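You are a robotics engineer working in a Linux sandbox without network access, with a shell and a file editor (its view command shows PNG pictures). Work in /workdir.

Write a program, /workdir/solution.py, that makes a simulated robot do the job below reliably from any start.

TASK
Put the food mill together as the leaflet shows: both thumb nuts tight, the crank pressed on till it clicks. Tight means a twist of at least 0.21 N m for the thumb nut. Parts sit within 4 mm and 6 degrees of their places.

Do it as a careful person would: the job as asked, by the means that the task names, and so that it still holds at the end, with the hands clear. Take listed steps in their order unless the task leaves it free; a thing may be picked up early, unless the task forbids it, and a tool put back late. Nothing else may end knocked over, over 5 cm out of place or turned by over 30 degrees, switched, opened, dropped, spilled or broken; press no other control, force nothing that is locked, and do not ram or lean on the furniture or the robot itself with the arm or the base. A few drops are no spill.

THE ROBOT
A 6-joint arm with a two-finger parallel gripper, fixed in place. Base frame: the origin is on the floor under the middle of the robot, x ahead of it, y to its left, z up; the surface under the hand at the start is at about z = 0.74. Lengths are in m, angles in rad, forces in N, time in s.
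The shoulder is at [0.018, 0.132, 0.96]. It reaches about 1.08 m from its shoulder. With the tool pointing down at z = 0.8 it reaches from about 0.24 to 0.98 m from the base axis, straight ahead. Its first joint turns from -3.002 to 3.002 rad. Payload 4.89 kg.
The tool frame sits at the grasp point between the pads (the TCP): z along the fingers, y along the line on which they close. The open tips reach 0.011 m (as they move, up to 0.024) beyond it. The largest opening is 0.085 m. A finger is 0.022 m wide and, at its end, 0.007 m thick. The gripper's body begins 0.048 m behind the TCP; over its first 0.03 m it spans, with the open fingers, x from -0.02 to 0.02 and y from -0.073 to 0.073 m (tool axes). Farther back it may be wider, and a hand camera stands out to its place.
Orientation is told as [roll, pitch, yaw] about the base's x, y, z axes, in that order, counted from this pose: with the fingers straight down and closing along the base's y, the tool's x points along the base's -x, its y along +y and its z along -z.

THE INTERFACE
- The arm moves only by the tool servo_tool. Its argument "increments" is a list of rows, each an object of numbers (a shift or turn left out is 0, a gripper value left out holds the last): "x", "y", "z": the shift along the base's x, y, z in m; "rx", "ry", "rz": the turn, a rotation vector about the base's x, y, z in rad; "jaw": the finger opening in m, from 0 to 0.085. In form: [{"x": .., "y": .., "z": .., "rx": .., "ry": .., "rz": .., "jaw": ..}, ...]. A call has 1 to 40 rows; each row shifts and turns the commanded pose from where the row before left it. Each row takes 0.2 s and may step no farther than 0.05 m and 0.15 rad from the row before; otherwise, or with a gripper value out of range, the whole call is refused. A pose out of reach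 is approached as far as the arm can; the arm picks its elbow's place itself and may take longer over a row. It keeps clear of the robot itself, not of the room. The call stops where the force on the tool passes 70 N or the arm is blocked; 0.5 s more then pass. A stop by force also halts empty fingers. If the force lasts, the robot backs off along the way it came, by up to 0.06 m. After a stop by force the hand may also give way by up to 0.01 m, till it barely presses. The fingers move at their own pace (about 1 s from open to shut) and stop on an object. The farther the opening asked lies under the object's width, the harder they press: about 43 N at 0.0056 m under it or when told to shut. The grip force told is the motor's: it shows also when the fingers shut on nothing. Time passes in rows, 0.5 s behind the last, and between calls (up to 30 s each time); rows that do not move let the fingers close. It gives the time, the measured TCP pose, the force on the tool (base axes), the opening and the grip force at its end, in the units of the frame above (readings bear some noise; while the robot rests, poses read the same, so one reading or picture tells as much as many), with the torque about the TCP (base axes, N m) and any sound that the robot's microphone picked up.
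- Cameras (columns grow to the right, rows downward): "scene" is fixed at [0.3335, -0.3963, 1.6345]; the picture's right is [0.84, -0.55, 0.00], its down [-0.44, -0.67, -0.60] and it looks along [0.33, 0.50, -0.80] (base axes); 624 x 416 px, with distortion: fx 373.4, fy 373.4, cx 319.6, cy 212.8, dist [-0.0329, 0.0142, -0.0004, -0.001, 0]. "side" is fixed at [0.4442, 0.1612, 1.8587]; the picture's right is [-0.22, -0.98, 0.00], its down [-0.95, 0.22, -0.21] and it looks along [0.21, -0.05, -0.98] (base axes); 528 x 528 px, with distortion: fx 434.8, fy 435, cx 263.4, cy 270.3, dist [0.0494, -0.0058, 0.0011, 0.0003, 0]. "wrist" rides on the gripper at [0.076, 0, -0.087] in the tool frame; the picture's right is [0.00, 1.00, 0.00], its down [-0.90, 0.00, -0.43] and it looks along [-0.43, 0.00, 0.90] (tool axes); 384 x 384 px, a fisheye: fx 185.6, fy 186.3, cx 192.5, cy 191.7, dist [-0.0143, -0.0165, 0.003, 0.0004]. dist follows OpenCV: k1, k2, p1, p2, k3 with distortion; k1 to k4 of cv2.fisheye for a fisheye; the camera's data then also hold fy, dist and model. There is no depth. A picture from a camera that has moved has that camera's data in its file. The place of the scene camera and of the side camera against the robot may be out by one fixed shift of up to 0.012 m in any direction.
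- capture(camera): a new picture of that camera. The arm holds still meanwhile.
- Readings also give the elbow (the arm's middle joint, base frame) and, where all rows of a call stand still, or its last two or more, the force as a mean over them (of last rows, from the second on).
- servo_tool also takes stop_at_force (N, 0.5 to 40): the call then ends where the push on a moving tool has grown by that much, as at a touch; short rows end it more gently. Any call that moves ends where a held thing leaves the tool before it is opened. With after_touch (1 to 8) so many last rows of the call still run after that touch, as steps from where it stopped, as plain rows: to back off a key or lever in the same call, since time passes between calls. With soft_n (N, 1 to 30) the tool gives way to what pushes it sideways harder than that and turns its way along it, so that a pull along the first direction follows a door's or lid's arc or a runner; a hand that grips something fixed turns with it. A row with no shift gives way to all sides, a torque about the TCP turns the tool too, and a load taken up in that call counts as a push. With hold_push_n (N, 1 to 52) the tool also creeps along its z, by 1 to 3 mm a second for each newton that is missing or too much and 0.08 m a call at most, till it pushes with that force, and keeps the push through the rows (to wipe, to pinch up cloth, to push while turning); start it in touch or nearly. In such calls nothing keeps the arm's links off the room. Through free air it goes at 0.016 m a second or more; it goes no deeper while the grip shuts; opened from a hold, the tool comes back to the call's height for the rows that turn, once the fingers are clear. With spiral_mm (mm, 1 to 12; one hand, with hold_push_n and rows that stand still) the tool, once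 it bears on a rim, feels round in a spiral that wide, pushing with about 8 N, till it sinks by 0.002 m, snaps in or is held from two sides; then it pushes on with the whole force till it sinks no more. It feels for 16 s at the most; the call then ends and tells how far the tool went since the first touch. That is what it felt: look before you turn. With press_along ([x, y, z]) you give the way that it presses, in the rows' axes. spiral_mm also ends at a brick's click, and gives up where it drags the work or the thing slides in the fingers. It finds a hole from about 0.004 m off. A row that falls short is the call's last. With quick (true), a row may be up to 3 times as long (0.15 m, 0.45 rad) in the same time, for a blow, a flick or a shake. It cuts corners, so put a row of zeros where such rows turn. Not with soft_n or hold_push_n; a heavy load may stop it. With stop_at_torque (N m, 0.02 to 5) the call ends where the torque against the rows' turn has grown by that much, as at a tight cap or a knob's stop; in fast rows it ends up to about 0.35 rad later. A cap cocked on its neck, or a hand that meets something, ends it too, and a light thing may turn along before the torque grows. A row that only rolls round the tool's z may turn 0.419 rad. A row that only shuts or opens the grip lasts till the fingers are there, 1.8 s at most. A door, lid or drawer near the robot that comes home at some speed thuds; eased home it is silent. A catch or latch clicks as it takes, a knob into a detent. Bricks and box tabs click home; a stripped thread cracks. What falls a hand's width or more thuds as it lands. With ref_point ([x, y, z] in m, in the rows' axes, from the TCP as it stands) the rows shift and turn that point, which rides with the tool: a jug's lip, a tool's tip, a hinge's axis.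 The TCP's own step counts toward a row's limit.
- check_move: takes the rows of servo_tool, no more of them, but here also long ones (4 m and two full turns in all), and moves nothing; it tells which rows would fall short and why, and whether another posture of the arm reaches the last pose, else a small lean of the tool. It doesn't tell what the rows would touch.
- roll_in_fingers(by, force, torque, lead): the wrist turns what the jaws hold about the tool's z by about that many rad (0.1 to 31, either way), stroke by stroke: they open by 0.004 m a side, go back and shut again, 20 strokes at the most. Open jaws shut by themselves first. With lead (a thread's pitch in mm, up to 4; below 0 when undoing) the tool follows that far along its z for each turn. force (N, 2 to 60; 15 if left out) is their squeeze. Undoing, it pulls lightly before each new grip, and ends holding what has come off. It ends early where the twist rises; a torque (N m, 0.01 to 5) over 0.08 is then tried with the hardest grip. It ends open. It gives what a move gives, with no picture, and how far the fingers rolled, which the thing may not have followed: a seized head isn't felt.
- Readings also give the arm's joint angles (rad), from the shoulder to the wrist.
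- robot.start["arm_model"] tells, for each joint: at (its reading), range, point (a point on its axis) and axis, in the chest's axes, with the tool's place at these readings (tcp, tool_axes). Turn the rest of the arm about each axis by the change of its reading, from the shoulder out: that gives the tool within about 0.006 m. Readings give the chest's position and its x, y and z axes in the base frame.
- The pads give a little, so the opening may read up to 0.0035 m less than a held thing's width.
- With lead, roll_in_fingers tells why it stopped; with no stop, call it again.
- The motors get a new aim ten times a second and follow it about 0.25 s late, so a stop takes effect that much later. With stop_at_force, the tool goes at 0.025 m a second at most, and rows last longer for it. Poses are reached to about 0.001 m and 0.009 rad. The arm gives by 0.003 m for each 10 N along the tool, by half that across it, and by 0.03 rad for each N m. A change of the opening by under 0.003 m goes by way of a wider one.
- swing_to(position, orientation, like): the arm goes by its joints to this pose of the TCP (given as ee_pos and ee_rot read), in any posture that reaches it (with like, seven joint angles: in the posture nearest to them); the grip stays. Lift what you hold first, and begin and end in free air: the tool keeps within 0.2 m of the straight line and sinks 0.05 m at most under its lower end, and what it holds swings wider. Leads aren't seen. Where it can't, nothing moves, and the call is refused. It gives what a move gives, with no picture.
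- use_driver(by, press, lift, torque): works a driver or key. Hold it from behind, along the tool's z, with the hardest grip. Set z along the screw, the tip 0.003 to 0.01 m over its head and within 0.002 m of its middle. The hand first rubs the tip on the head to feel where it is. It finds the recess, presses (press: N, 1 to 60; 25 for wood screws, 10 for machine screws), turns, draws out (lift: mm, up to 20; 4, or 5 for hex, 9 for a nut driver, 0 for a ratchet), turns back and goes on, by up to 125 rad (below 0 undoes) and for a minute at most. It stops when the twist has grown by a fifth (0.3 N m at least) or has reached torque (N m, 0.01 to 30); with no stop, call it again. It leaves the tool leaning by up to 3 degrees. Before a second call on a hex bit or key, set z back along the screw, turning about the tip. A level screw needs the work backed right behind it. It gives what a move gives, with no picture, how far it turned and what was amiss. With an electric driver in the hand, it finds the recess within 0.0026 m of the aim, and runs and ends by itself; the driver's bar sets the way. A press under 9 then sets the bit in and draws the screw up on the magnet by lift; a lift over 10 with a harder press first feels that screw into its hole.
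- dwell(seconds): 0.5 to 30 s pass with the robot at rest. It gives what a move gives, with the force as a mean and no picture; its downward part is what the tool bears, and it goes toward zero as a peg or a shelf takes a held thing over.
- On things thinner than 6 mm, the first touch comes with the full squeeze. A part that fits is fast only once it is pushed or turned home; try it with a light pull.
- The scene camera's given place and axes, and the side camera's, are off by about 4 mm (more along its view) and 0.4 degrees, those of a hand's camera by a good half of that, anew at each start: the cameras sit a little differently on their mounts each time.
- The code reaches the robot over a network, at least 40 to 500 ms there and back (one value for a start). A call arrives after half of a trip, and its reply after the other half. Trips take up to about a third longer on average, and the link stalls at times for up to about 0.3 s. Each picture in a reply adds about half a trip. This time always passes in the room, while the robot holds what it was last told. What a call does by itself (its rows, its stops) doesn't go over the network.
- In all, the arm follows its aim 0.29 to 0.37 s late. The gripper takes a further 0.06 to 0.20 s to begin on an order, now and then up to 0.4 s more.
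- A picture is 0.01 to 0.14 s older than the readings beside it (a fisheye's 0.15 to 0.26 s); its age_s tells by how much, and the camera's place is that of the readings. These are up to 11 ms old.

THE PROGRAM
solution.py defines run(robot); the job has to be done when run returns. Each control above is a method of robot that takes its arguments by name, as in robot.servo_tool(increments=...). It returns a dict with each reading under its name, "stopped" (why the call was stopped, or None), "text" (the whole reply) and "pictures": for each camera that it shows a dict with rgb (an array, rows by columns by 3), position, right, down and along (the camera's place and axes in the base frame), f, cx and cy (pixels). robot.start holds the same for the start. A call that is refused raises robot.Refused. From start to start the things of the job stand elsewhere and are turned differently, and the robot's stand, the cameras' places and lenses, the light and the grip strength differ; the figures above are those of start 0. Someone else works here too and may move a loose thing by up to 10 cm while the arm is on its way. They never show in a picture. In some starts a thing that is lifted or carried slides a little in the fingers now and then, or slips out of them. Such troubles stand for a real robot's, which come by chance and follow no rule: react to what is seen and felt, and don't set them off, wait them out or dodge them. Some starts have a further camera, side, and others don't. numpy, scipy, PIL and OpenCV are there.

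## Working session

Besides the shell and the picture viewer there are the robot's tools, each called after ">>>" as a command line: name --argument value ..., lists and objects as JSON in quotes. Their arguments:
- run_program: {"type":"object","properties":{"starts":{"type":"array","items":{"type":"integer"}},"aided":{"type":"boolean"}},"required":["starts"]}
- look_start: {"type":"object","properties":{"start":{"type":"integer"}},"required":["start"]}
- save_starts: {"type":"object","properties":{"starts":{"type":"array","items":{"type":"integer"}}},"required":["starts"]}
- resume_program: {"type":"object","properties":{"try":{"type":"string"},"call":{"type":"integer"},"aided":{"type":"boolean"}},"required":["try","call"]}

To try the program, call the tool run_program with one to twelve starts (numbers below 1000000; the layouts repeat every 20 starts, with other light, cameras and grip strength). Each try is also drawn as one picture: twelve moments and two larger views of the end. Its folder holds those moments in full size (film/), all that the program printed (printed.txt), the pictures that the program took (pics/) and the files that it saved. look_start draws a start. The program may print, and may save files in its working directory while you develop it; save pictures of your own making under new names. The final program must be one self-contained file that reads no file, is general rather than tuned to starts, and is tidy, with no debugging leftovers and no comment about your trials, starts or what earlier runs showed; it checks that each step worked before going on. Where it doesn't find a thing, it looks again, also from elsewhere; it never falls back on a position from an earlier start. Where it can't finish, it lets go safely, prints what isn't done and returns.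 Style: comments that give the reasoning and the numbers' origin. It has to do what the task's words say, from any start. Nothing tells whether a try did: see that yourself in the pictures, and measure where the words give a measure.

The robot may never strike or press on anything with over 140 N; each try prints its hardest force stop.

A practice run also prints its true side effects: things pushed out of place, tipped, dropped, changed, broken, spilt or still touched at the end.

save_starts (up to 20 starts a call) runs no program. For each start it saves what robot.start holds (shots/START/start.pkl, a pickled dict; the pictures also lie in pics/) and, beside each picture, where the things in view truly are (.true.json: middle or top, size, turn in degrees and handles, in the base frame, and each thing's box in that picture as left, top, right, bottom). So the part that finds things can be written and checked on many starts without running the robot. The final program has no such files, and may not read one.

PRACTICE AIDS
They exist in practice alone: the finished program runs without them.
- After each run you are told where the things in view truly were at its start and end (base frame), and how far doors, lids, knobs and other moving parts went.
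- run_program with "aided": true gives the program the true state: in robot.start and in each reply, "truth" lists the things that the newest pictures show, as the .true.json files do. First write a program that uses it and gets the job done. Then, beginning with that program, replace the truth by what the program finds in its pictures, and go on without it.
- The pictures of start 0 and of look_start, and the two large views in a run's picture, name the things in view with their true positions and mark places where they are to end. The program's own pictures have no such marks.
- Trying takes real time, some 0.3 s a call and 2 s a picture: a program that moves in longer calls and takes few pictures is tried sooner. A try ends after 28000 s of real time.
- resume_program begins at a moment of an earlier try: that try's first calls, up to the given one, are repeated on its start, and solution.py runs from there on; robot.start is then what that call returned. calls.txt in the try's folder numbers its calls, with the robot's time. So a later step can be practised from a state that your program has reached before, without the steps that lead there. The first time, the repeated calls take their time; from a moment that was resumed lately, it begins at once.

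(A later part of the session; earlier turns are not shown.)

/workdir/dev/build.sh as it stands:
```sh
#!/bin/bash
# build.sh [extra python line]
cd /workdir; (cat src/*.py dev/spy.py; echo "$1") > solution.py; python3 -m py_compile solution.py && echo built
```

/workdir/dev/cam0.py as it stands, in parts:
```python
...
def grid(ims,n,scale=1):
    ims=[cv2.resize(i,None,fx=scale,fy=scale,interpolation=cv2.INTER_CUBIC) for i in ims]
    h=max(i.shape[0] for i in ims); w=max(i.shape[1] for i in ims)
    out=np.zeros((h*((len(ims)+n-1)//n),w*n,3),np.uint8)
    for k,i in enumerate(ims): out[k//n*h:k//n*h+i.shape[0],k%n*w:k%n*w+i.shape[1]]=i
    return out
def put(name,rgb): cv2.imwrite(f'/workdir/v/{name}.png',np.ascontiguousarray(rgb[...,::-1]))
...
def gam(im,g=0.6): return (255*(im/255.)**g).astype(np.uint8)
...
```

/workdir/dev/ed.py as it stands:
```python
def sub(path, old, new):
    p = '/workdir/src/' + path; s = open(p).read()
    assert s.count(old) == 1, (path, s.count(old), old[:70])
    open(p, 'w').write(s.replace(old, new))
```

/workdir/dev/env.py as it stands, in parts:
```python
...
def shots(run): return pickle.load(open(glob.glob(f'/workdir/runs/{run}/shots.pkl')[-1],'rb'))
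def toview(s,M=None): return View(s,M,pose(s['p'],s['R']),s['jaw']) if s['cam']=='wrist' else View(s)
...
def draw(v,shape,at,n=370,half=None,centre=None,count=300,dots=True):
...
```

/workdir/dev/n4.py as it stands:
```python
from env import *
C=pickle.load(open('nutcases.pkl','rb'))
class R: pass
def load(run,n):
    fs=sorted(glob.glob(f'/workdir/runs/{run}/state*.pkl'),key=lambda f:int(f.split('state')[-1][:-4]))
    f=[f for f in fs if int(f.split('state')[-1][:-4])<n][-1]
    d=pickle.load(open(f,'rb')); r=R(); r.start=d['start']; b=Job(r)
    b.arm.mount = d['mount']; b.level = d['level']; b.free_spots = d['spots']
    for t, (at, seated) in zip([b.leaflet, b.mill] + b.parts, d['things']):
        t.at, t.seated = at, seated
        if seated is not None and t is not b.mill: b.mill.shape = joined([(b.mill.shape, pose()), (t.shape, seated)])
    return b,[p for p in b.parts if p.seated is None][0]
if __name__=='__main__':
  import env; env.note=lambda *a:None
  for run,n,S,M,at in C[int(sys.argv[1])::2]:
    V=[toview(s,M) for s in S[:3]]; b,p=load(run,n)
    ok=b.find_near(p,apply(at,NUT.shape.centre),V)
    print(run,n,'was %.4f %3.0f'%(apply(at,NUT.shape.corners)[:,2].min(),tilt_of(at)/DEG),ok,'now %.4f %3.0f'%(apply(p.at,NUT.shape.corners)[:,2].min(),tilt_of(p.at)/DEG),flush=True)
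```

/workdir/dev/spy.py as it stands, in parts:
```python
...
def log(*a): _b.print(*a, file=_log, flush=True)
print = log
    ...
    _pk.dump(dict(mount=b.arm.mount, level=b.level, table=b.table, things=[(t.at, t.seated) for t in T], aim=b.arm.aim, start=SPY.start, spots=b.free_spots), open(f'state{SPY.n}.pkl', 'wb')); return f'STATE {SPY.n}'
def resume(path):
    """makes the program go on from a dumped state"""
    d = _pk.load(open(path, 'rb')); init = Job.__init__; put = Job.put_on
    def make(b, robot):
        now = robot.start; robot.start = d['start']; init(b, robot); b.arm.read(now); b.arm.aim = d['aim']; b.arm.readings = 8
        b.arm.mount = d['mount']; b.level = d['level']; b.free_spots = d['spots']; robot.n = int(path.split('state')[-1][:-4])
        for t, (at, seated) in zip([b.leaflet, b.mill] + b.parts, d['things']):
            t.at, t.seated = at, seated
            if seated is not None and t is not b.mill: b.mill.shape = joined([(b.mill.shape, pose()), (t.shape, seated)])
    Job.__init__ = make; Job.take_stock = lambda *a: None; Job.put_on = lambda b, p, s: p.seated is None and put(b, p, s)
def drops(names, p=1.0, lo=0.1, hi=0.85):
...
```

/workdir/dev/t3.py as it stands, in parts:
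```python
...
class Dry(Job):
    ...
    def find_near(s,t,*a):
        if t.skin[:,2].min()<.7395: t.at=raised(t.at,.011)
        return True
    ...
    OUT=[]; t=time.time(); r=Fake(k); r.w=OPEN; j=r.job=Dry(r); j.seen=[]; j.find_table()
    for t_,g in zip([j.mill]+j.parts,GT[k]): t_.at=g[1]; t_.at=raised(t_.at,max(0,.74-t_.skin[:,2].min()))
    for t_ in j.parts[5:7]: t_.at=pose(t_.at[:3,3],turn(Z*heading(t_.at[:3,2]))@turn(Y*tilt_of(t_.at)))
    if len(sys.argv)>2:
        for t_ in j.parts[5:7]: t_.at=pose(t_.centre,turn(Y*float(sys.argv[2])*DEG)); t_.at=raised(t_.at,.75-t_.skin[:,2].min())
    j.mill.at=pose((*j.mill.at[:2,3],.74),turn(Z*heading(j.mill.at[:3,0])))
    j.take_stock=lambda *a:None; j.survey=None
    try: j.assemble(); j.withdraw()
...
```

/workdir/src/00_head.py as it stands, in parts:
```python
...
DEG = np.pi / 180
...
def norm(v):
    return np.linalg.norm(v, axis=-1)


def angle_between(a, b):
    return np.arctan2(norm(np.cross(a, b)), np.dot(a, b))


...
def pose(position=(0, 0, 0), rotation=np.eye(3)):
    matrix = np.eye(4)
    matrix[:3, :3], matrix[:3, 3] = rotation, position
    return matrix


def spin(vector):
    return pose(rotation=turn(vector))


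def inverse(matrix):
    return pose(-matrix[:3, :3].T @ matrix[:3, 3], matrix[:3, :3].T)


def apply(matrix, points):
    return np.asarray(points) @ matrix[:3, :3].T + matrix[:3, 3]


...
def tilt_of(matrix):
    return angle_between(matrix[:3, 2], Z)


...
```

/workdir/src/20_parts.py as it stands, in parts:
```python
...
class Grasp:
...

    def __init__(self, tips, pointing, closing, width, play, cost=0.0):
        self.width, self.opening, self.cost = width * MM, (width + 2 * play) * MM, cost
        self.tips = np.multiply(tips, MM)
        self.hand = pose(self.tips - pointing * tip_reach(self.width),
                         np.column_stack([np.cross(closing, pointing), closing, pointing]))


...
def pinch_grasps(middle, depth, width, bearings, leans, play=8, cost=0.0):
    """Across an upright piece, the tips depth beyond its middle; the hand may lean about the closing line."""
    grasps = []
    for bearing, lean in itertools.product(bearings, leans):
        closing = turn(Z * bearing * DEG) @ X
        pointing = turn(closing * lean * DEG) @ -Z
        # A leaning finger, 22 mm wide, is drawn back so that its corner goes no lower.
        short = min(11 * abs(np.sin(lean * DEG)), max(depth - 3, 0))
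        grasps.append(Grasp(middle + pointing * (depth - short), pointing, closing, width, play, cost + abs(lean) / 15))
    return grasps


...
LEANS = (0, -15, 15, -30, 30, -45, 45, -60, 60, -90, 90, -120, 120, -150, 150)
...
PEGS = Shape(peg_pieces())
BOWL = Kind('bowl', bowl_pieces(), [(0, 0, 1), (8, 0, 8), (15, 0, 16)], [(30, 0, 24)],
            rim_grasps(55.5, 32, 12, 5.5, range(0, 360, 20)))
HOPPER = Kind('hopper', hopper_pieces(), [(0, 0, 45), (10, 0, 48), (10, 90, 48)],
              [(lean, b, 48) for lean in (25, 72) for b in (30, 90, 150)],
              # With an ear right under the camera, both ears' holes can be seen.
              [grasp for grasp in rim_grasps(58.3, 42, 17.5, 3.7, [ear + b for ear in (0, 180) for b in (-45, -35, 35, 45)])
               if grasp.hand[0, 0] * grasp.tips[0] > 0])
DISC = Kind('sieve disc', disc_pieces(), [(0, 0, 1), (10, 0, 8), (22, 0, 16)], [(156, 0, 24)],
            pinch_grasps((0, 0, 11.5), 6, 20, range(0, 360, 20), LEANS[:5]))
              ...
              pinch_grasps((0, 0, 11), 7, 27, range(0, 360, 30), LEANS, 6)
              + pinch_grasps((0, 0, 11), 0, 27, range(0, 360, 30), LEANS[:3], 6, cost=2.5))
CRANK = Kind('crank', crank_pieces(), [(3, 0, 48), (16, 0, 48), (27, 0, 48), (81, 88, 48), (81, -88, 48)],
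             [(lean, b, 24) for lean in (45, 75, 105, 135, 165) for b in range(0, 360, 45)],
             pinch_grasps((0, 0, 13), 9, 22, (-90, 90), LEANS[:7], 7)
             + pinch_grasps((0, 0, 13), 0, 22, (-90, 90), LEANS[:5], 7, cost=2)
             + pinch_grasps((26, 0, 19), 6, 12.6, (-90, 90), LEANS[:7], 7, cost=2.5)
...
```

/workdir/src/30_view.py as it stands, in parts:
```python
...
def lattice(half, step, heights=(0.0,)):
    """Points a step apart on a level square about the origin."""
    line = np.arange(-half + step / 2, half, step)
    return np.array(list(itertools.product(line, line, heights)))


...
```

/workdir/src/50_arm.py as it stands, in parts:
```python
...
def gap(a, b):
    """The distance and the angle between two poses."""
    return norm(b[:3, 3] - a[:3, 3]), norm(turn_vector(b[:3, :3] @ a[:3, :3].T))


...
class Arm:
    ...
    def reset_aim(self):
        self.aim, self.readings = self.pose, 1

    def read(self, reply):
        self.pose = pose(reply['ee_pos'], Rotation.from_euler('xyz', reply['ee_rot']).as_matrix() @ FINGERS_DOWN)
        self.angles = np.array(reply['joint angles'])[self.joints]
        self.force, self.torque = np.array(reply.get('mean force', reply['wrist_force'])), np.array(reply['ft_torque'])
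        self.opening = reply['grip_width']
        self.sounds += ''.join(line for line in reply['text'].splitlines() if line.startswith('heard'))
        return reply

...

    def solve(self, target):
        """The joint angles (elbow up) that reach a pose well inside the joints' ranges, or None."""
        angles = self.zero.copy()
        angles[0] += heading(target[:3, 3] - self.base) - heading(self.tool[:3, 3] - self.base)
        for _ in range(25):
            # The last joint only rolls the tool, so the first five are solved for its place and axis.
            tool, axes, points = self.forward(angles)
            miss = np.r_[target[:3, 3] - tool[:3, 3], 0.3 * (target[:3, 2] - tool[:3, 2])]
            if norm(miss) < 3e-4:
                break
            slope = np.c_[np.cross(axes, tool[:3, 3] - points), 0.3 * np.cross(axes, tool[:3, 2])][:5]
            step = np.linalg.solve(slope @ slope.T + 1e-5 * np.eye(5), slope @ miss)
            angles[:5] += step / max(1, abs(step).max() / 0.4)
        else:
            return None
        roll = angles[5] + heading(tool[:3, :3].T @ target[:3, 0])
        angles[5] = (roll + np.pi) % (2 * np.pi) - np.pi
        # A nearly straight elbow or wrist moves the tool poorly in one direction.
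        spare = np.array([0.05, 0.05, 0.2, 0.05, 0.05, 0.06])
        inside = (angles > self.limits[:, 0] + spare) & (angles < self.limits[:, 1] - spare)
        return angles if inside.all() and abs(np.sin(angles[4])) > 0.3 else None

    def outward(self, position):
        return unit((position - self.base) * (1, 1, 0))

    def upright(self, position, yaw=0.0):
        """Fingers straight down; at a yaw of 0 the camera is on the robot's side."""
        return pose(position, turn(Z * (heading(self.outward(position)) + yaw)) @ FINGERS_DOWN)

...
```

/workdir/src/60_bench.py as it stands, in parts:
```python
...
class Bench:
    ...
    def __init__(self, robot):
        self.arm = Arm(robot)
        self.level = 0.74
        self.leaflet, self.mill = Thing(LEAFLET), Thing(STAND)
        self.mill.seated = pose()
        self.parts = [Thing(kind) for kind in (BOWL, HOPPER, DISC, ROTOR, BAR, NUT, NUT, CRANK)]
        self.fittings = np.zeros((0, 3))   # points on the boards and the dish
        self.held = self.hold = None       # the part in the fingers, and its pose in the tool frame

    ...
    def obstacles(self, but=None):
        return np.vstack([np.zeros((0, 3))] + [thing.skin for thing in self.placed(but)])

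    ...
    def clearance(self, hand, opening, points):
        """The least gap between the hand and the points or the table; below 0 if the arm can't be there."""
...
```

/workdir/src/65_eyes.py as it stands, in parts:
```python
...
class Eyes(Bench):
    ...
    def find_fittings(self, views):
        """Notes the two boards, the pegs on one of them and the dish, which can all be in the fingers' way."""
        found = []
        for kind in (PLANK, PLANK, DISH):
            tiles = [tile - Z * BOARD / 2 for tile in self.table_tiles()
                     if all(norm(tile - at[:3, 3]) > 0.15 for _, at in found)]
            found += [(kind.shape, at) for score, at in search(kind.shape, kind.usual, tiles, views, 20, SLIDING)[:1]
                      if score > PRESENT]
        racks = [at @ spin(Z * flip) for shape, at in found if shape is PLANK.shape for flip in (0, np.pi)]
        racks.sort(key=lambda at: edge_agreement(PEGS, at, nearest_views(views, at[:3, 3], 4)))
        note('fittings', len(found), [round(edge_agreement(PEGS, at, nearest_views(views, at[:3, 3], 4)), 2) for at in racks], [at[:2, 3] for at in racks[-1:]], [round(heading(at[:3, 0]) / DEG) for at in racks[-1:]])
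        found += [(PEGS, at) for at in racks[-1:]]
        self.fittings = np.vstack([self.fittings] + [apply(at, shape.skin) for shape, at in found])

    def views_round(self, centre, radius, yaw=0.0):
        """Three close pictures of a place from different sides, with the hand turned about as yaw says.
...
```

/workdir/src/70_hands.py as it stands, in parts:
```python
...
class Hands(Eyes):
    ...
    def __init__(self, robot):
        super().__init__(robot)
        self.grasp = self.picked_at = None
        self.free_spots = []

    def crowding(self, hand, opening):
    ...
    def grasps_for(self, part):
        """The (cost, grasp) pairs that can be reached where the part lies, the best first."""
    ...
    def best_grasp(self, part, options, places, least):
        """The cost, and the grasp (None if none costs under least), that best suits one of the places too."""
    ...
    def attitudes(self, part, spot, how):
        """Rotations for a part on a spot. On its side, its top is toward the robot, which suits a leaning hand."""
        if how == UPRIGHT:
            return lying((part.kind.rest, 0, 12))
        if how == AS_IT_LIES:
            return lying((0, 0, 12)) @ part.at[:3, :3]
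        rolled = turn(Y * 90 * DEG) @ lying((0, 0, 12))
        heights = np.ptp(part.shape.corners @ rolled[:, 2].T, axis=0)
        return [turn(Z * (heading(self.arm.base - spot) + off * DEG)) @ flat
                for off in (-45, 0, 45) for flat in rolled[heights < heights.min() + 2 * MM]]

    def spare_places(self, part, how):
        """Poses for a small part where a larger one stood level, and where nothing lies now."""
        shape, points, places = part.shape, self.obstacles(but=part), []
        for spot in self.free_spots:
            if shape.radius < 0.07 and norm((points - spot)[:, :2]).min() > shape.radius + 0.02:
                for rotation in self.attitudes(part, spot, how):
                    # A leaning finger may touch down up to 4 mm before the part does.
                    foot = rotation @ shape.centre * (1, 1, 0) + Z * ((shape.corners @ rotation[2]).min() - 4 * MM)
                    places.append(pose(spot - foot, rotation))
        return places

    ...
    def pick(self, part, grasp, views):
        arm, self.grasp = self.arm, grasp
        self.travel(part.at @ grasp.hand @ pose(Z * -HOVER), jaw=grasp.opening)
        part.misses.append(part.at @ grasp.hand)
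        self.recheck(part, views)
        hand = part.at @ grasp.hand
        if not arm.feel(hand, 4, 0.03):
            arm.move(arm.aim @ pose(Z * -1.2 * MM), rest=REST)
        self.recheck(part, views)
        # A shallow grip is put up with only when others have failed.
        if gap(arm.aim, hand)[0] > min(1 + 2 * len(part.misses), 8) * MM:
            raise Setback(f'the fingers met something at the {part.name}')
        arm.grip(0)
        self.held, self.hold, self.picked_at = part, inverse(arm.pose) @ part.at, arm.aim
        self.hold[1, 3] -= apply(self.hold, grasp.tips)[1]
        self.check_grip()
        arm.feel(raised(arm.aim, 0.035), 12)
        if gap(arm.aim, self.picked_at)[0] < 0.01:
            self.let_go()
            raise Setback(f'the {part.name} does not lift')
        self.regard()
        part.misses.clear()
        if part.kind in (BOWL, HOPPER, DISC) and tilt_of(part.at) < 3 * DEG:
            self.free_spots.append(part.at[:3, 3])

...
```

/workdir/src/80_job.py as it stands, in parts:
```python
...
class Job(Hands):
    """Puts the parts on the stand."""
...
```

```bash
cd /workdir && for k in 108 111 110; do dev/brief.sh runs/031_start$k | cut -c1-110 | head -52; done
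```

```text
== runs/031_start108
FORCED DROP [ 0.5662 -0.1959  0.8876]
#201 Setback: the arm stopped on its way.
185: thumb nut [-90.8 0.4 145.5] 5.2 e0.77  tw0.4/48 tw0.37/48
#371 grasp 7.8 48 19
FORCED DROP [ 0.8063 -0.1234  0.9432]
   #380  w 0.0474 0.0 heard: thud
#381 Setback: the arm stopped on its way.
365: thumb nut [ 90. -0.8 145.6] 4.1 e0.80  tw0.4/48 tw0.39/48
DONE
== runs/031_start111
150: bridge bar [ 0.1 -0.9 135. ] 1.6 e0.81  shove [ 0.3 -0.3 0.8] pecks 3 downs 2
FORCED DROP [ 0.6645 -0.1075  0.8496]
#215 Setback: the arm stopped on its way.
199: thumb nut [-88.5 -0.3 145.2] 2.8 e0.78  tw0.46/20
FORCED DROP [ 0.5986 -0.0402  0.9558]
   #315  w 0.0459 0.0 heard: thud
#316 Setback: the arm stopped on its way.
300: thumb nut [ 92. 0.9 145.6] 6.8 e0.76  tw0.46/11
DONE
== runs/031_start110
crank 0.493279460263353 [0.4416 0.2396 0.7623]
58: hopper [ 0.9 0.6 69.9] 0.1 e0.80  pecks 3
98: sieve disc [-0.2 -0.2 74.3] 0.4 e0.73  downs 2
133: rotor [ 1. -0. 79.1] 0.2 e0.71  pecks 2
173: bridge bar [ -0.1 -0.1 135.1] 0.8 e0.84  shove [-0.4 0.3 2.6] pecks 3 downs 3
FORCED DROP [ 0.4759 -0.1302  0.8442]
#243 Setback: the arm stopped on its way.
227: thumb nut [-88.9 0.8 145.7] 0.9 e0.80  tw0.46/12 pecks 5
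FORCED DROP [ 0.685  -0.3842  0.8438]
#346 Setback: the arm stopped on its way.
330: thumb nut [ 90.3 1.7 145.5] 4.2 e0.74  tw0.47/28 pecks 5
#457  near crank [(0.36, [0.4417, 0.2433, 0.7465], 89
#463  near crank [(0.38, [0.5319, 0.1522, 0.7502], 84
#485 grasp 18.1 179 37
#503 grasp 21.8 196 28
#509 Setback: the fingers met something at the crank.
#517 grasp 25.1 196 28
#535 grasp 22.3 196 28
#541 Setback: the fingers met something at the crank.
#549 grasp 25.2 196 27
#567 grasp 22.5 196 29
#573 Setback: the fingers met something at the crank.
#581 grasp 24.8 196 28
#599 grasp 21.5 196 27
#605 Setback: the fingers met something at the crank.
#613 grasp 24.4 196 26
#631 grasp 22.9 196 30
#637 Setback: the fingers met something at the crank.
#645 grasp 26.7 196 29
#663 grasp 22.5 196 28
#669 Setback: the fingers met something at the crank.
#677 grasp 24.5 196 28
#695 grasp 21.5 196 29
#701 Setback: the fingers met something at the crank.
#709 grasp 24.3 196 27
#727 grasp 22.3 196 27
#733 Setback: the fingers met something at the crank.
#741 grasp 26.2 196 29
#759 grasp 22.2 196 28
#765 Setback: the fingers met something at the crank.
#773 grasp 27.3 196 29
#791 grasp 22.6 196 30
#797 Setback: the fingers met something at the crank.
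#805 grasp 25.1 196 29
#823 grasp 20.5 196 26
#829 Setback: the fingers met something at the crank.
#837 grasp 25.1 196 28
#855 grasp 22.1 196 28
#861 Setback: the fingers met something at the crank.
Given up, as 12 attempts have failed. Not done: crank.
```

```bash
cd /workdir/dev && export OMP_NUM_THREADS=1 OPENBLAS_NUM_THREADS=1 && cat > g1.py <<'E'
from n4 import *
import env
def relocate(run,n,quiet=True):
    b,p=load(run,n); S=[s for s in shots(run) if s['n']<=n][-3:]
    V=[toview(s,b.arm.mount) for s in S]
    line=[l for l in open(f'../runs/{run}/log.txt').read().split(f'#{n+1} ')[0].splitlines() if l.startswith('  near')][-1]
    c=np.array(eval(line[line.index('['):])[0][1]); b.find_near(p,c,V); return b,p,V
if __name__=='__main__':
  ims=[]
  for run,n in (('031_start100',225),('031_start106',283),('031_start103',354),('031_start110',485),('031_start110',503)):
    b,p,V=relocate(run,n)
    o=b.grasps_for(p); print(run,'spots',np.round(b.free_spots,2).tolist(),'grasps',len(o),[(round(c,1),p.kind.grasps.index(g),round(angle_between((p.at@g.hand)[:3,2],-Z)/DEG)) for c,g in o[:6]], 'on mill',1e3*apply(inverse(b.mill.at),p.centre))
    ims+=[gam(draw(v,p.shape,p.at,200,0.08),.9) for v in V]
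  put('a',grid(ims,6))
E
python3 g1.py | sed 's/np.float64//g'; grep -A8 '^#484 ' ../runs/031_start110/log.txt | cut -c1-150;  grep -A8 '^#502 ' ../runs/031_start110/log.txt | cut -c1-150
```

```text
  near thumb nut [((0.76), [0.7267, 0.1012, 0.7574], 178), ((0.73), [0.7259, 0.1001, 0.7573], 176)]
031_start100 spots [[0.58, 0.41, 0.75], [0.78, 0.49, 0.75], [0.57, 0.01, 0.75]] grasps 0 [] on mill [-97.47 118.3    9.31]
  near thumb nut [((0.95), [0.3167, -0.0257, 0.757], 179), ((0.94), [0.3167, -0.0256, 0.757], 179)]
031_start106 spots [[0.55, 0.36, 0.75], [0.72, 0.46, 0.75], [0.35, 0.02, 0.74]] grasps 0 [] on mill [-176.87 -207.86    8.68]
  near thumb nut [((0.87), [0.5576, 0.2241, 0.7575], 178), ((0.86), [0.5578, 0.2245, 0.7574], 178)]
031_start103 spots [[0.75, 0.5, 0.75], [0.5, 0.12, 0.74]] grasps 0 [] on mill [ 95.18 109.37   9.12]
  near crank [((0.63), [0.8335, -0.3539, 0.7638], 82), ((0.62), [0.8335, -0.3539, 0.7638], 81)]
031_start110 spots [[0.79, 0.31, 0.75]] grasps 26 [((2.4), 308, 12), ((2.6), 311, 12), ((2.8), 310, 10), ((3.0), 313, 10), ((8.9), 179, 37), ((8.9), 194, 38)] on mill [ 252.28 -285.59   24.3 ]
  near crank [((0.66), [0.7775, 0.3442, 0.7612], 87), ((0.66), [0.7775, 0.3442, 0.7612], 87)]
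031_start110 spots [[0.79, 0.31, 0.75]] grasps 10 [((2.2), 308, 13), ((2.5), 310, 4), ((2.8), 311, 13), ((3.1), 313, 4), ((11.8), 198, 8), ((12.0), 196, 28)] on mill [ 20.61 357.22  17.31]
#484 servo {'n': 6, 'd': [32.8, -100.8, 0.5], 'jaw': 0.085} 1166.2 [0.8297, -0.4747, 0.8582] F [1.3, -0.5, 0.9] [-0.21, -0.18, 0.21] T [0.02, -0.01, -
#485 captu {'camera': 'wrist'} 
  near crank [(0.63, [0.8335, -0.3539, 0.7639], 81), (0.62, [0.8335, -0.3539, 0.7638], 82)]
  grasp 18.137290164516443 179 37
  grasp 13.137290164516443 None None
  grasp 3.1698814968349245 308 12
  grasp -11.830118503165075 None None
#486 servo {'n': 5, 'd': [-14.4, 85.3, -20.3], 'jaw': 0.018} 1170.6 [0.8154, -0.3914, 0.8394] F [-0.7, -0.6, 0.3] [-0.03, 0.4, -0.15] T [0.0, 0.02, -0
#487 captu {'camera': 'wrist'} 
#502 servo {'n': 6, 'd': [98.0, 42.1, 0.0], 'jaw': 0.085} 1204.9 [0.8892, 0.3509, 0.8549] F [-0.3, -0.1, -0.6] [0.11, 0.3, 0.45] T [0.02, 0.01, 0.02] 
#503 captu {'camera': 'wrist'} 
  near crank [(0.66, [0.7775, 0.3442, 0.7612], 87), (0.66, [0.7775, 0.3442, 0.7612], 87)]
  grasp 21.751743037551726 196 28
  grasp 11.751743037551726 None None
  grasp 1.7517430375517264 None None
  grasp -28.248256962448274 None None
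#504 servo {'n': 9, 'd': [-92.4, -97.1, -36.3], 'jaw': 0.038} 1209.5 [0.7971, 0.2529, 0.82] F [0.5, 0.4, 0.4] [0.13, -0.05, -0.12] T [0.0, 0.02, -0.03
#505 captu {'camera': 'wrist'} 
```

View /workdir/v/a.png

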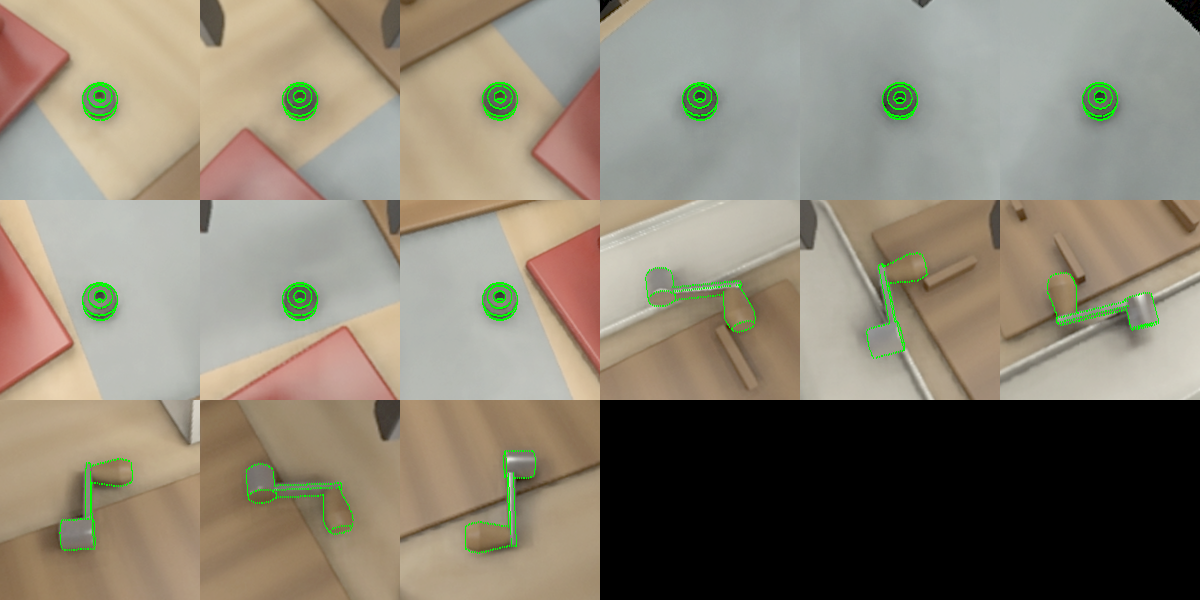

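```bash
cd /workdir/dev && export OMP_NUM_THREADS=1 OPENBLAS_NUM_THREADS=1 && grep -h '^fittings' ../runs/0{29,30,31}_*/log.txt | sed 's/np.float64//g' | cut -c1-45 | paste - - ; python3 - <<'E'
from ed import sub
sub('20_parts.py','''              + pinch_grasps((0, 0, 11), 0, 27, range(0, 360, 30), LEANS[:3], 6, cost=2.5))
''','''              + pinch_grasps((0, 0, 11), 0, 27, range(0, 360, 30), LEANS[:3], 6, cost=2.5)
              # Upturned, its grip lies flat on the table, and the tips must stay higher.
              + pinch_grasps((0, 0, 7), 2.5, 27, range(0, 360, 30), (-150, 150), 6)
              + pinch_grasps((0, 0, 7), 7, 27, range(0, 360, 30), (180,), 6))
''')
sub('20_parts.py','''closing, width, play, cost + abs(lean) / 15))''','''closing, width, play,
                            cost + min(abs(lean), 90) / 15))''')
sub('65_eyes.py','''        """Notes the two boards, the pegs on one of them and the dish, which can all be in the fingers' way."""
''','''        """Notes the two boards, the pegs on one of them and the dish, which can all be in the fingers' way.

        The other board is a flat place to set things down on.
        """
''')
sub('65_eyes.py','''        found += [(PEGS, at) for at in racks[-1:]]
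''','''        found += [(PEGS, at) for at in racks[-1:]]
        for plain in [at for at in racks if gap(at, racks[-1])[0] > 0.15][:1]:
            self.free_spots = list(apply(plain, lattice(0.105, 0.07, (0.01,))))
''')
sub('70_hands.py','''        self.free_spots = []
''','')
sub('60_bench.py','''        self.held = self.hold = None ''','''        self.free_spots = []               # flat places for a part that has to be gripped anew
        self.held = self.hold = None ''')
sub('70_hands.py','''        if part.kind in (BOWL, HOPPER, DISC) and tilt_of(part.at) < 3 * DEG:
''','''        # Short of a board, a place where a large part stood level will do.
        if len(self.free_spots) < 3 and part.kind in (BOWL, HOPPER, DISC) and tilt_of(part.at) < 3 * DEG:
''')
sub('70_hands.py','Poses for a small part where a larger one stood level, and where nothing lies now.','Poses for a small part on the flat spots where nothing lies now.')
s=open('t3.py').read()
s=s.replace(".75-t_.skin",".74-t_.skin").replace("    j.take_stock=","    j.free_spots=list(apply(j.table,lattice(0.105,0.07,(0.75,))+(-0.22,0.29,0)))\n    j.take_stock=")
open('t3.py','w').write(s)
E
(python3 t3.py '[0,2,4,8,10]' 179 > /tmp/a0 & python3 t3.py '[1,3,13]' 178 > /tmp/a1;  python3 t3.py '[3,10,17]' | sed 's/.*bar;//' >> /tmp/a1; wait); cat /tmp/a0 /tmp/a1
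```

```text
fittings 3 [0.12, 0.16, 0.21, 0.47] [array([ 	fittings 3 [0.1, 0.15, 0.18, 0.3] [array([ 0.
fittings 3 [0.12, 0.14, 0.18, 0.47] [array([ 	fittings 3 [0.15, 0.16, 0.2, 0.45] [array([ 0
fittings 3 [0.1, 0.16, 0.17, 0.37] [array([ 0	fittings 3 [0.14, 0.15, 0.17, 0.43] [array([ 
fittings 3 [0.15, 0.17, 0.18, 0.48] [array([ 	fittings 3 [0.15, 0.16, 0.2, 0.47] [array([ 0
fittings 3 [0.1, 0.11, 0.11, 0.32] [array([ 0	fittings 3 [0.14, 0.16, 0.17, 0.43] [array([ 
fittings 3 [0.15, 0.17, 0.17, 0.43] [array([ 	fittings 3 [0.12, 0.15, 0.19, 0.44] [array([0
fittings 3 [0.1, 0.12, 0.15, 0.46] [array([ 0	fittings 3 [0.13, 0.15, 0.19, 0.34] [array([ 
fittings 3 [0.08, 0.09, 0.19, 0.4] [array([ 0	fittings 3 [0.13, 0.16, 0.16, 0.42] [array([ 
fittings 3 [0.1, 0.16, 0.17, 0.45] [array([ 0	fittings 3 [0.1, 0.11, 0.16, 0.28] [array([ 0
fittings 3 [0.11, 0.11, 0.11, 0.31] [array([ 	fittings 3 [0.1, 0.17, 0.18, 0.49] [array([ 0
fittings 3 [0.1, 0.13, 0.15, 0.38] [array([ 0	fittings 3 [0.11, 0.17, 0.17, 0.4] [array([ 0
fittings 3 [0.13, 0.17, 0.19, 0.47] [array([ 	fittings 3 [0.12, 0.16, 0.17, 0.4] [array([ 0
fittings 3 [0.11, 0.11, 0.11, 0.33] [array([ 	fittings 3 [0.1, 0.16, 0.2, 0.48] [array([ 0.
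Still running in the background as job /tmp/bash_jobs.1000/1827709f6e87 (pid 7522).
```

```bash
cat /tmp/a0 /tmp/a1
```

```text
0  [9.3 1] [8.7 1] [8.7 1] Setback: the thumb nut cannot be gripped as it lies. [8.7 1] [8.7 1] [8.7 1] Setback: the thumb nut cannot be gripped as it lies. [8.7 1] [8.7 1] [8.7 1] Setback: the thumb nut cannot be gripped as it lies. [8.7 1] [8.7 1] [8.7 1] Setback: the thumb nut cannot be gripped as  3542 840
2  [11.6 31] [8.9 45] thumb nut; [11.4 31] [8.6 45] thumb nut; [3.9 26] crank; 1367 57
4  [11.4 31] [8.6 45] thumb nut; [11.4 31] [8.6 45] thumb nut; [3.5 16] crank; 1399 55
8  [11.4 31] [8.8 45] thumb nut; [11.4 31] [8.9 45] thumb nut; [4.6 15] crank; 1352 56
10  [11.5 31] [9.3 45] thumb nut; [11.4 31] [8.6 45] thumb nut; [10.5 35] crank; 1376 59
1  [11.8 32] ROUTE(0.003 at 0/38) [9.0 45] thumb nut; [11.5 32] [8.3 45] thumb nut; [4.9 4] crank; 1383 71
3  views[0.18 0.26 0.18] [12.1 28] ROUTE(0.003 at 2/44) [8.7 45] thumb nut; [11.4 32] [8.7 45] thumb nut; [3.9 16] crank; 1450 69
13  [11.3 32] [9.3 45] thumb nut; [11.4 32] [8.5 45] thumb nut; [3.4 25] crank; 1370 63
 views[0.18 0.26 0.18] [10.4 31] [8.7 45] thumb nut; [4.0 1] thumb nut; [3.9 16] crank; 1294 64
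 [4.1 1] thumb nut; [3.9 1] thumb nut; [10.5 35] crank; 1132 60
 [9.2 1] [10.3 45] thumb nut; [3.9 1] thumb nut; [6.7 16] crank; 1313 61
```

```bash
cd /workdir/dev && export OMP_NUM_THREADS=1 OPENBLAS_NUM_THREADS=1 && cat > g2.py <<'E'
from g1 import *
for run,n in (('031_start100',225),('031_start106',283),('031_start103',354)):
    b,p,V=relocate(run,n)
    b.free_spots=list(apply(b.table,lattice(0.105,0.07,(0.75,))+(-0.22,0.29,0)))
    o=b.grasps_for(p); print('grasps',len(o),[(round(c,1),p.kind.grasps.index(g),round(angle_between((p.at@g.hand)[:3,2],-Z)/DEG)) for c,g in o[::3]])
    for how in range(3):
        t=time.time(); b.best_grasp(p,o,b.spare_places(p,how),np.inf); print(round(time.time()-t,1))
E
python3 g2.py | sed 's/np.float64//g'; python3 - <<'E'
from env import *
GT=pickle.load(open('gt.pkl','rb')); print([(g[0],g[1][:3,3]) for g in GT[0]])
E
```

```text
  near thumb nut [((0.76), [0.7267, 0.1012, 0.7574], 178), ((0.73), [0.7259, 0.1001, 0.7573], 176)]
grasps 22 [((8.6), 243, 2), ((9.0), 240, 2), ((9.2), 251, 2), ((9.4), 250, 2), ((9.5), 226, 29), ((9.5), 217, 28), ((9.9), 239, 29), ((10.9), 246, 2)]
  grasp inf None None
0.2
  grasp inf None None
4.3
  grasp 9.394569327152375 243 2
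7.5
  near thumb nut [((0.95), [0.3167, -0.0257, 0.757], 179), ((0.94), [0.3167, -0.0256, 0.757], 179)]
grasps 9 [((9.4), 220, 29), ((9.5), 226, 30), ((9.9), 233, 29)]
  grasp inf None None
0.1
  grasp 11.742183106875071 231 29
2.8
  grasp 10.68278727601782 220 29
9.3
  near thumb nut [((0.87), [0.5576, 0.2241, 0.7575], 178), ((0.86), [0.5578, 0.2245, 0.7574], 178)]
grasps 20 [((8.5), 249, 2), ((8.8), 251, 2), ((9.4), 237, 32), ((9.8), 239, 31), ((10.0), 226, 31), ((10.2), 220, 31), ((10.7), 240, 2)]
  grasp inf None None
0.1
  grasp 11.220374659129416 235 32
3.0
  grasp 9.273410374531872 249 2
5.1
[('stand', array([0.61, 0.19, 0.74])), ('bowl', array([0.58, 0.41, 0.75])), ('hopper', array([0.78, 0.49, 0.75])), ('disc', array([0.57, 0.01, 0.75])), ('rotor', array([ 0.52, -0.2 ,  0.74])), ('bar', array([ 0.84, -0.12,  0.76])), ('nut', array([ 0.7 , -0.26,  0.74])), ('nut', array([ 0.75, -0.15,  0.75])), ('crank', array([ 0.95, -0.16,  0.75]))]
```

```bash
cd /workdir/dev && export OMP_NUM_THREADS=1 OPENBLAS_NUM_THREADS=1 && cat > g2.py <<'E'
from g1 import *
import collections
for run,n in (('031_start100',225),('031_start103',354)):
    b,p,V=relocate(run,n)
    b.free_spots=list(apply(b.table,lattice(0.105,0.07,(0.75,))+(-0.22,0.29,0)))
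    o=b.grasps_for(p); pts=b.obstacles(but=p); c=collections.Counter(); print(b.level,b.free_spots[4],b.arm.limits.T)
    for _,g in o:
      for place in b.spare_places(p,1):
        h=place@g.hand; l=round(angle_between(h[:3,2],-Z)/DEG)
        if l<65: c[(l,round(h[2,0],1),round(abs(h[2,1]),1),b.arm.solve(h) is not None,round(b.clearance(h,g.opening,pts),3))]+=1
    print(c)
E
python3 g2.py | sed 's/np.float64//g'
```

```text
  near thumb nut [((0.76), [0.7267, 0.1012, 0.7574], 178), ((0.73), [0.7259, 0.1001, 0.7573], 176)]
0.7396213564518326 [0.69 0.53 0.75] [[-2.97 -1.66  0.03 -1.15 -2.97 -3.05]
 [ 2.97  1.95  2.86  4.76  2.97  3.05]]
Counter({(64, (-0.7), (0.5), False, -1.0): 196, (60, (-0.9), (0.0), False, -1.0): 189, (64, (-0.8), (0.5), False, -1.0): 175, (64, (0.8), (0.5), False, -1.0): 168, (60, (0.9), (0.0), False, -1.0): 162, (64, (0.7), (0.5), False, -1.0): 144, (64, (-0.7), (0.5), True, (-0.023)): 7, (64, (0.7), (0.5), True, (-0.002)): 6, (64, (0.8), (0.5), True, (-0.002)): 6})
  near thumb nut [((0.87), [0.5576, 0.2241, 0.7575], 178), ((0.86), [0.5578, 0.2245, 0.7574], 178)]
0.7399207437065008 [0.6  0.44 0.75] [[-2.97 -1.66  0.03 -1.15 -2.97 -3.05]
 [ 2.97  1.95  2.86  4.76  2.97  3.05]]
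Counter({(64, (-0.7), (0.5), False, -1.0): 139, (64, (0.8), (0.5), False, -1.0): 110, (64, (0.7), (0.5), False, -1.0): 100, (60, (0.9), (0.0), False, -1.0): 96, (60, (-0.9), (0.0), False, -1.0): 85, (64, (-0.8), (0.5), False, -1.0): 71, (64, (0.8), (0.5), True, (-0.002)): 58, (60, (0.9), (0.0), True, (0.017)): 48, (64, (-0.7), (0.5), True, (-0.023)): 42, (64, (0.7), (0.5), True, (-0.002)): 38, (60, (-0.9), (0.0), True, (-0.019)): 36, (64, (-0.8), (0.5), True, (-0.023)): 13, (64, (0.8), (0.5), True, -1.0): 9, (60, (-0.9), (0.0), True, (-0.02)): 9, (60, (0.9), (0.0), True, -1.0): 6, (60, (0.9), (0.0), True, (0.001)): 6, (60, (0.9), (0.0), True, (0.01)): 6, (60, (-0.9), (0.0), True, -1.0): 5, (64, (0.7), (0.5), True, (-0.048)): 4, (64, (-0.7), (0.5), True, (-0.048)): 4, (64, (0.7), (0.5), True, -1.0): 3, (64, (0.8), (0.5), True, (-0.048)): 2, (64, (-0.8), (0.5), True, (-0.048)): 1})
```

```bash
cd /workdir/dev && export OMP_NUM_THREADS=1 OPENBLAS_NUM_THREADS=1 && cat > g2.py <<'E'
from n4 import *
import inspect,textwrap
src=open('../src/50_arm.py').read(); a=src.index('    def solve'); b_=src.index('    def outward')
exec(textwrap.dedent(src[a:b_]).replace("return angles if inside.all() and abs(np.sin(angles[4])) > 0.3 else None","return angles,inside.all()").replace("return None","return 'noconv',angles,norm(miss)"))
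b,p=load('031_start100',225)
for spot in ((0.62,0.46,0.77),(0.69,0.53,0.77),(0.53,0.37,0.77)):
  for off in (-90,-45,0,45,90):
    h=b.arm.upright(np.array(spot),(180+off)*DEG)@spin(Y*60*DEG); h=h@pose(Z*-0.02)
    print(spot,off,h[:3,2]@b.arm.outward(h[:3,3]),h[2,0].round(1),solve(b.arm,h))
E
python3 g2.py | sed 's/np.float64//g'
```

```text
(0.62, 0.46, 0.77) -90 -0.020691721593697726 0.9 (array([ 0.81,  1.01,  1.3 ,  2.1 ,  2.6 , -1.32]), np.True_)
(0.62, 0.46, 0.77) -45 0.6017568216377567 0.9 (array([ 0.73,  1.  ,  1.75,  3.62,  2.27, -2.64]), np.True_)
(0.62, 0.46, 0.77) 0 0.8660254037832144 0.9 (array([0.41, 0.97, 1.97, 3.98, 1.34, 3.  ]), np.False_)
(0.62, 0.46, 0.77) 45 0.601756821637757 0.9 (array([0.18, 0.91, 1.85, 3.2 , 0.59, 2.09]), np.True_)
(0.62, 0.46, 0.77) 90 -0.02069172159369718 0.9 (array([0.21, 0.98, 1.22, 1.53, 0.7 , 0.76]), np.True_)
(0.69, 0.53, 0.77) -90 -0.0182153691064891 0.9 (array([ 0.81,  1.22,  0.84,  1.87,  2.61, -1.35]), np.True_)
(0.69, 0.53, 0.77) -45 0.6030564187993777 0.9 (array([ 0.74,  1.11,  1.42,  3.4 ,  2.26, -2.65]), np.True_)
(0.69, 0.53, 0.77) 0 0.8660254037833641 0.9 (array([0.47, 1.05, 1.67, 3.75, 1.37, 3.03]), np.False_)
(0.69, 0.53, 0.77) 45 0.6030564187993777 0.9 (array([0.26, 1.04, 1.52, 3.09, 0.62, 2.2 ]), np.True_)
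(0.69, 0.53, 0.77) 90 -0.01821536910648905 0.9 (array([0.27, 1.22, 0.74, 1.34, 0.66, 0.83]), np.True_)
(0.53, 0.37, 0.77) -90 -0.025065533866863898 0.9 (array([ 0.82,  0.82,  1.73,  2.29,  2.6 , -1.27]), np.True_)
(0.53, 0.37, 0.77) -45 0.599441402888732 0.9 (array([ 0.73,  0.93,  2.11,  3.89,  2.28, -2.63]), np.True_)
(0.53, 0.37, 0.77) 0 0.8660254037829477 0.9 (array([0.3 , 0.96, 2.32, 4.3 , 1.25, 2.95]), np.True_)
(0.53, 0.37, 0.77) 45 0.599441402888732 0.9 (array([0.02, 0.77, 2.23, 3.25, 0.54, 1.85]), np.True_)
(0.53, 0.37, 0.77) 90 -0.025065533866863932 0.9 (array([0.09, 0.77, 1.66, 1.67, 0.76, 0.66]), np.True_)
```

```bash
cd /workdir/dev && export OMP_NUM_THREADS=1 OPENBLAS_NUM_THREADS=1 && python3 - <<'E'
from ed import sub
sub('70_hands.py','for off in (-45, 0, 45) for flat','for off in (0, -45, 45, -90, 90) for flat')
sub('70_hands.py','''"""Rotations for a part on a spot. On its side, its top is toward the robot, which suits a leaning hand."""''','''"""Rotations for a part on a spot. On its side, its top must not point away, or no hand could lean to it."""''')
E
timeout 300 python3 t3.py '[0]' 179; cd ..; for k in 100 106 103; do grep -E '^PART|FORCED' runs/031_start$k/log.txt | tail -3; done; grep PART runs/031_start110/log.txt | tail -1; dev/build.sh "resume('/workdir/runs/031_start100/state$(grep PART runs/031_start100/log.txt | tail -1 | awk '{print $NF}').pkl')"
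```

```text
0  [11.5 31] [7.7 60] thumb nut; [11.5 31] [7.8 60] thumb nut; [4.3 2] crank; 1413 73
PART bridge bar STATE 157
PART thumb nut STATE 194
FORCED DROP [0.7224 0.0324 0.9249]
PART bridge bar STATE 168
PART thumb nut STATE 229
FORCED DROP [ 0.4704 -0.1729  0.8473]
FORCED DROP [ 0.6782 -0.2677  0.8858]
PART thumb nut STATE 289
FORCED DROP [0.5359 0.1496 0.8916]
PART crank STATE 451
built
```

```bash
cd /workdir && python3 - <<'E'
s=open('dev/spy.py').read()
s=s.replace("def resume(path):","def resume(path, call=None, near=None):")
s=s.replace("    Job.__init__ = make;","        if call: b.arm.reset_aim(); robot.n = call\n        if near: [p for p in b.parts if p.seated is None][0].at = pose(near)\n        if len(b.free_spots) < 4: b.free_spots = list(apply(b.table, lattice(0.105, 0.07, (0.75,)) + (-0.22, 0.29, 0)))\n    Job.__init__ = make;")
open('dev/spy.py','w').write(s)
E
dev/build.sh "resume('/workdir/runs/031_start100/state194.pkl',227,(0.727,0.101,0.74))"
```

```text
built
```

>>> resume_program --try "031_start100" --call 227

```text
start 100: the program ran to its end; ended at 1093 s after 229 calls; force stops 0; side effects: none; picture: runs/032_start100/film.png
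truly, at the start (base frame, m): mill stand middle [0.605, 0.195, 0.823], turned 13.0 degrees; pulp bowl middle [0.578, 0.412, 0.776], turned 54.0 degrees; mill hopper middle [0.778, 0.493, 0.782], turned -88.0 degrees; sieve disc middle [0.573, 0.012, 0.759], turned -16.0 degrees; mill rotor middle [0.513, -0.196, 0.788], turned -105.0 degrees; bridge bar middle [0.84, -0.113, 0.769], turned -91.0 degrees; thumb nut middle [0.698, -0.26, 0.751], turned 34.0 degrees; thumb nut middle [0.753, -0.148, 0.758], turned -143.0 degrees; mill crank middle [0.976, -0.136, 0.766], turned 42.0 degrees; checked tea towel middle [0.68, -0.378, 0.766], its own corners [[0.692, -0.31, 0.741], [0.585, -0.344, 0.741], [0.62, -0.438, 0.741], [0.705, -0.33, 0.778]], 21% lying open
truly, at the end (base frame, m): mill stand middle [0.605, 0.195, 0.823], turned 13.0 degrees; pulp bowl middle [0.604, 0.196, 0.78], turned 47.0 degrees; mill hopper middle [0.605, 0.195, 0.842], turned -167.0 degrees; sieve disc middle [0.605, 0.195, 0.823], turned 7.0 degrees; mill rotor middle [0.605, 0.195, 0.869], turned -68.0 degrees; bridge bar middle [0.606, 0.195, 0.88], turned 13.0 degrees; thumb nut middle [0.517, 0.175, 0.893], turned 118.0 degrees; thumb nut middle [0.692, 0.215, 0.893], turned -84.0 degrees; mill crank middle [0.575, 0.188, 0.932], turned -167.0 degrees; bowl board middle [0.698, 0.49, 0.745], turned -88.0 degrees; blue t-shirt middle [0.704, 0.76, 0.772], its own corners (two of the hem, then the upper outer ends) [[0.7, 0.839, 0.741], [0.708, 0.767, 0.741], [0.606, 0.711, 0.741], [0.781, 0.815, 0.741]], the middle of its top edge [0.682, 0.676, 0.745], 20% lying open
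```

```bash
cd /workdir && dev/brief.sh runs/032_* | cut -c1-130; grep -v '^#' runs/032_start100/log.txt | head -22 | cut -c1-130; dev/build.sh "drops(['bowl','hopper','sieve disc','rotor'],0.6)"
```

```text
== runs/032_start100
PART bowl STATE 227
The bowl is on.
PART hopper STATE 227
The hopper is on.
PART sieve disc STATE 227
The sieve disc is on.
PART rotor STATE 227
The rotor is on.
PART bridge bar STATE 227
The bridge bar is on.
PART thumb nut STATE 227
  near thumb nut [(0.79, [0.7265, 0.1008, 0.7574], 179), (0.78, [0.7265, 0.1006, 0.7574], 179)]
  grasp inf None None
  grasp inf None None
  grasp 11.233279318929895 221 29
  grasp -3.7667206810701046 None None
  hover [0.7264 0.1008 0.7569] 179.9 0.78 
  hover [0.7265 0.1008 0.7568] 179.3 0.76 
  hold [ 0.1 -0.3 -0.1] [ 0.2  0.  -0. ] edge 0.63 -> 0.70  
  near thumb nut [(0.72, [0.6939, 0.4529, 0.7631], 91), (0.72, [0.6939, 0.4529, 0.7631], 91)]
  grasp 7.836704650845599 63 61
  grasp -2.163295349154401 None None
built
Traceback (most recent call last):
  File "<stdin>", line 12, in <module>
IndexError: list index out of range
```

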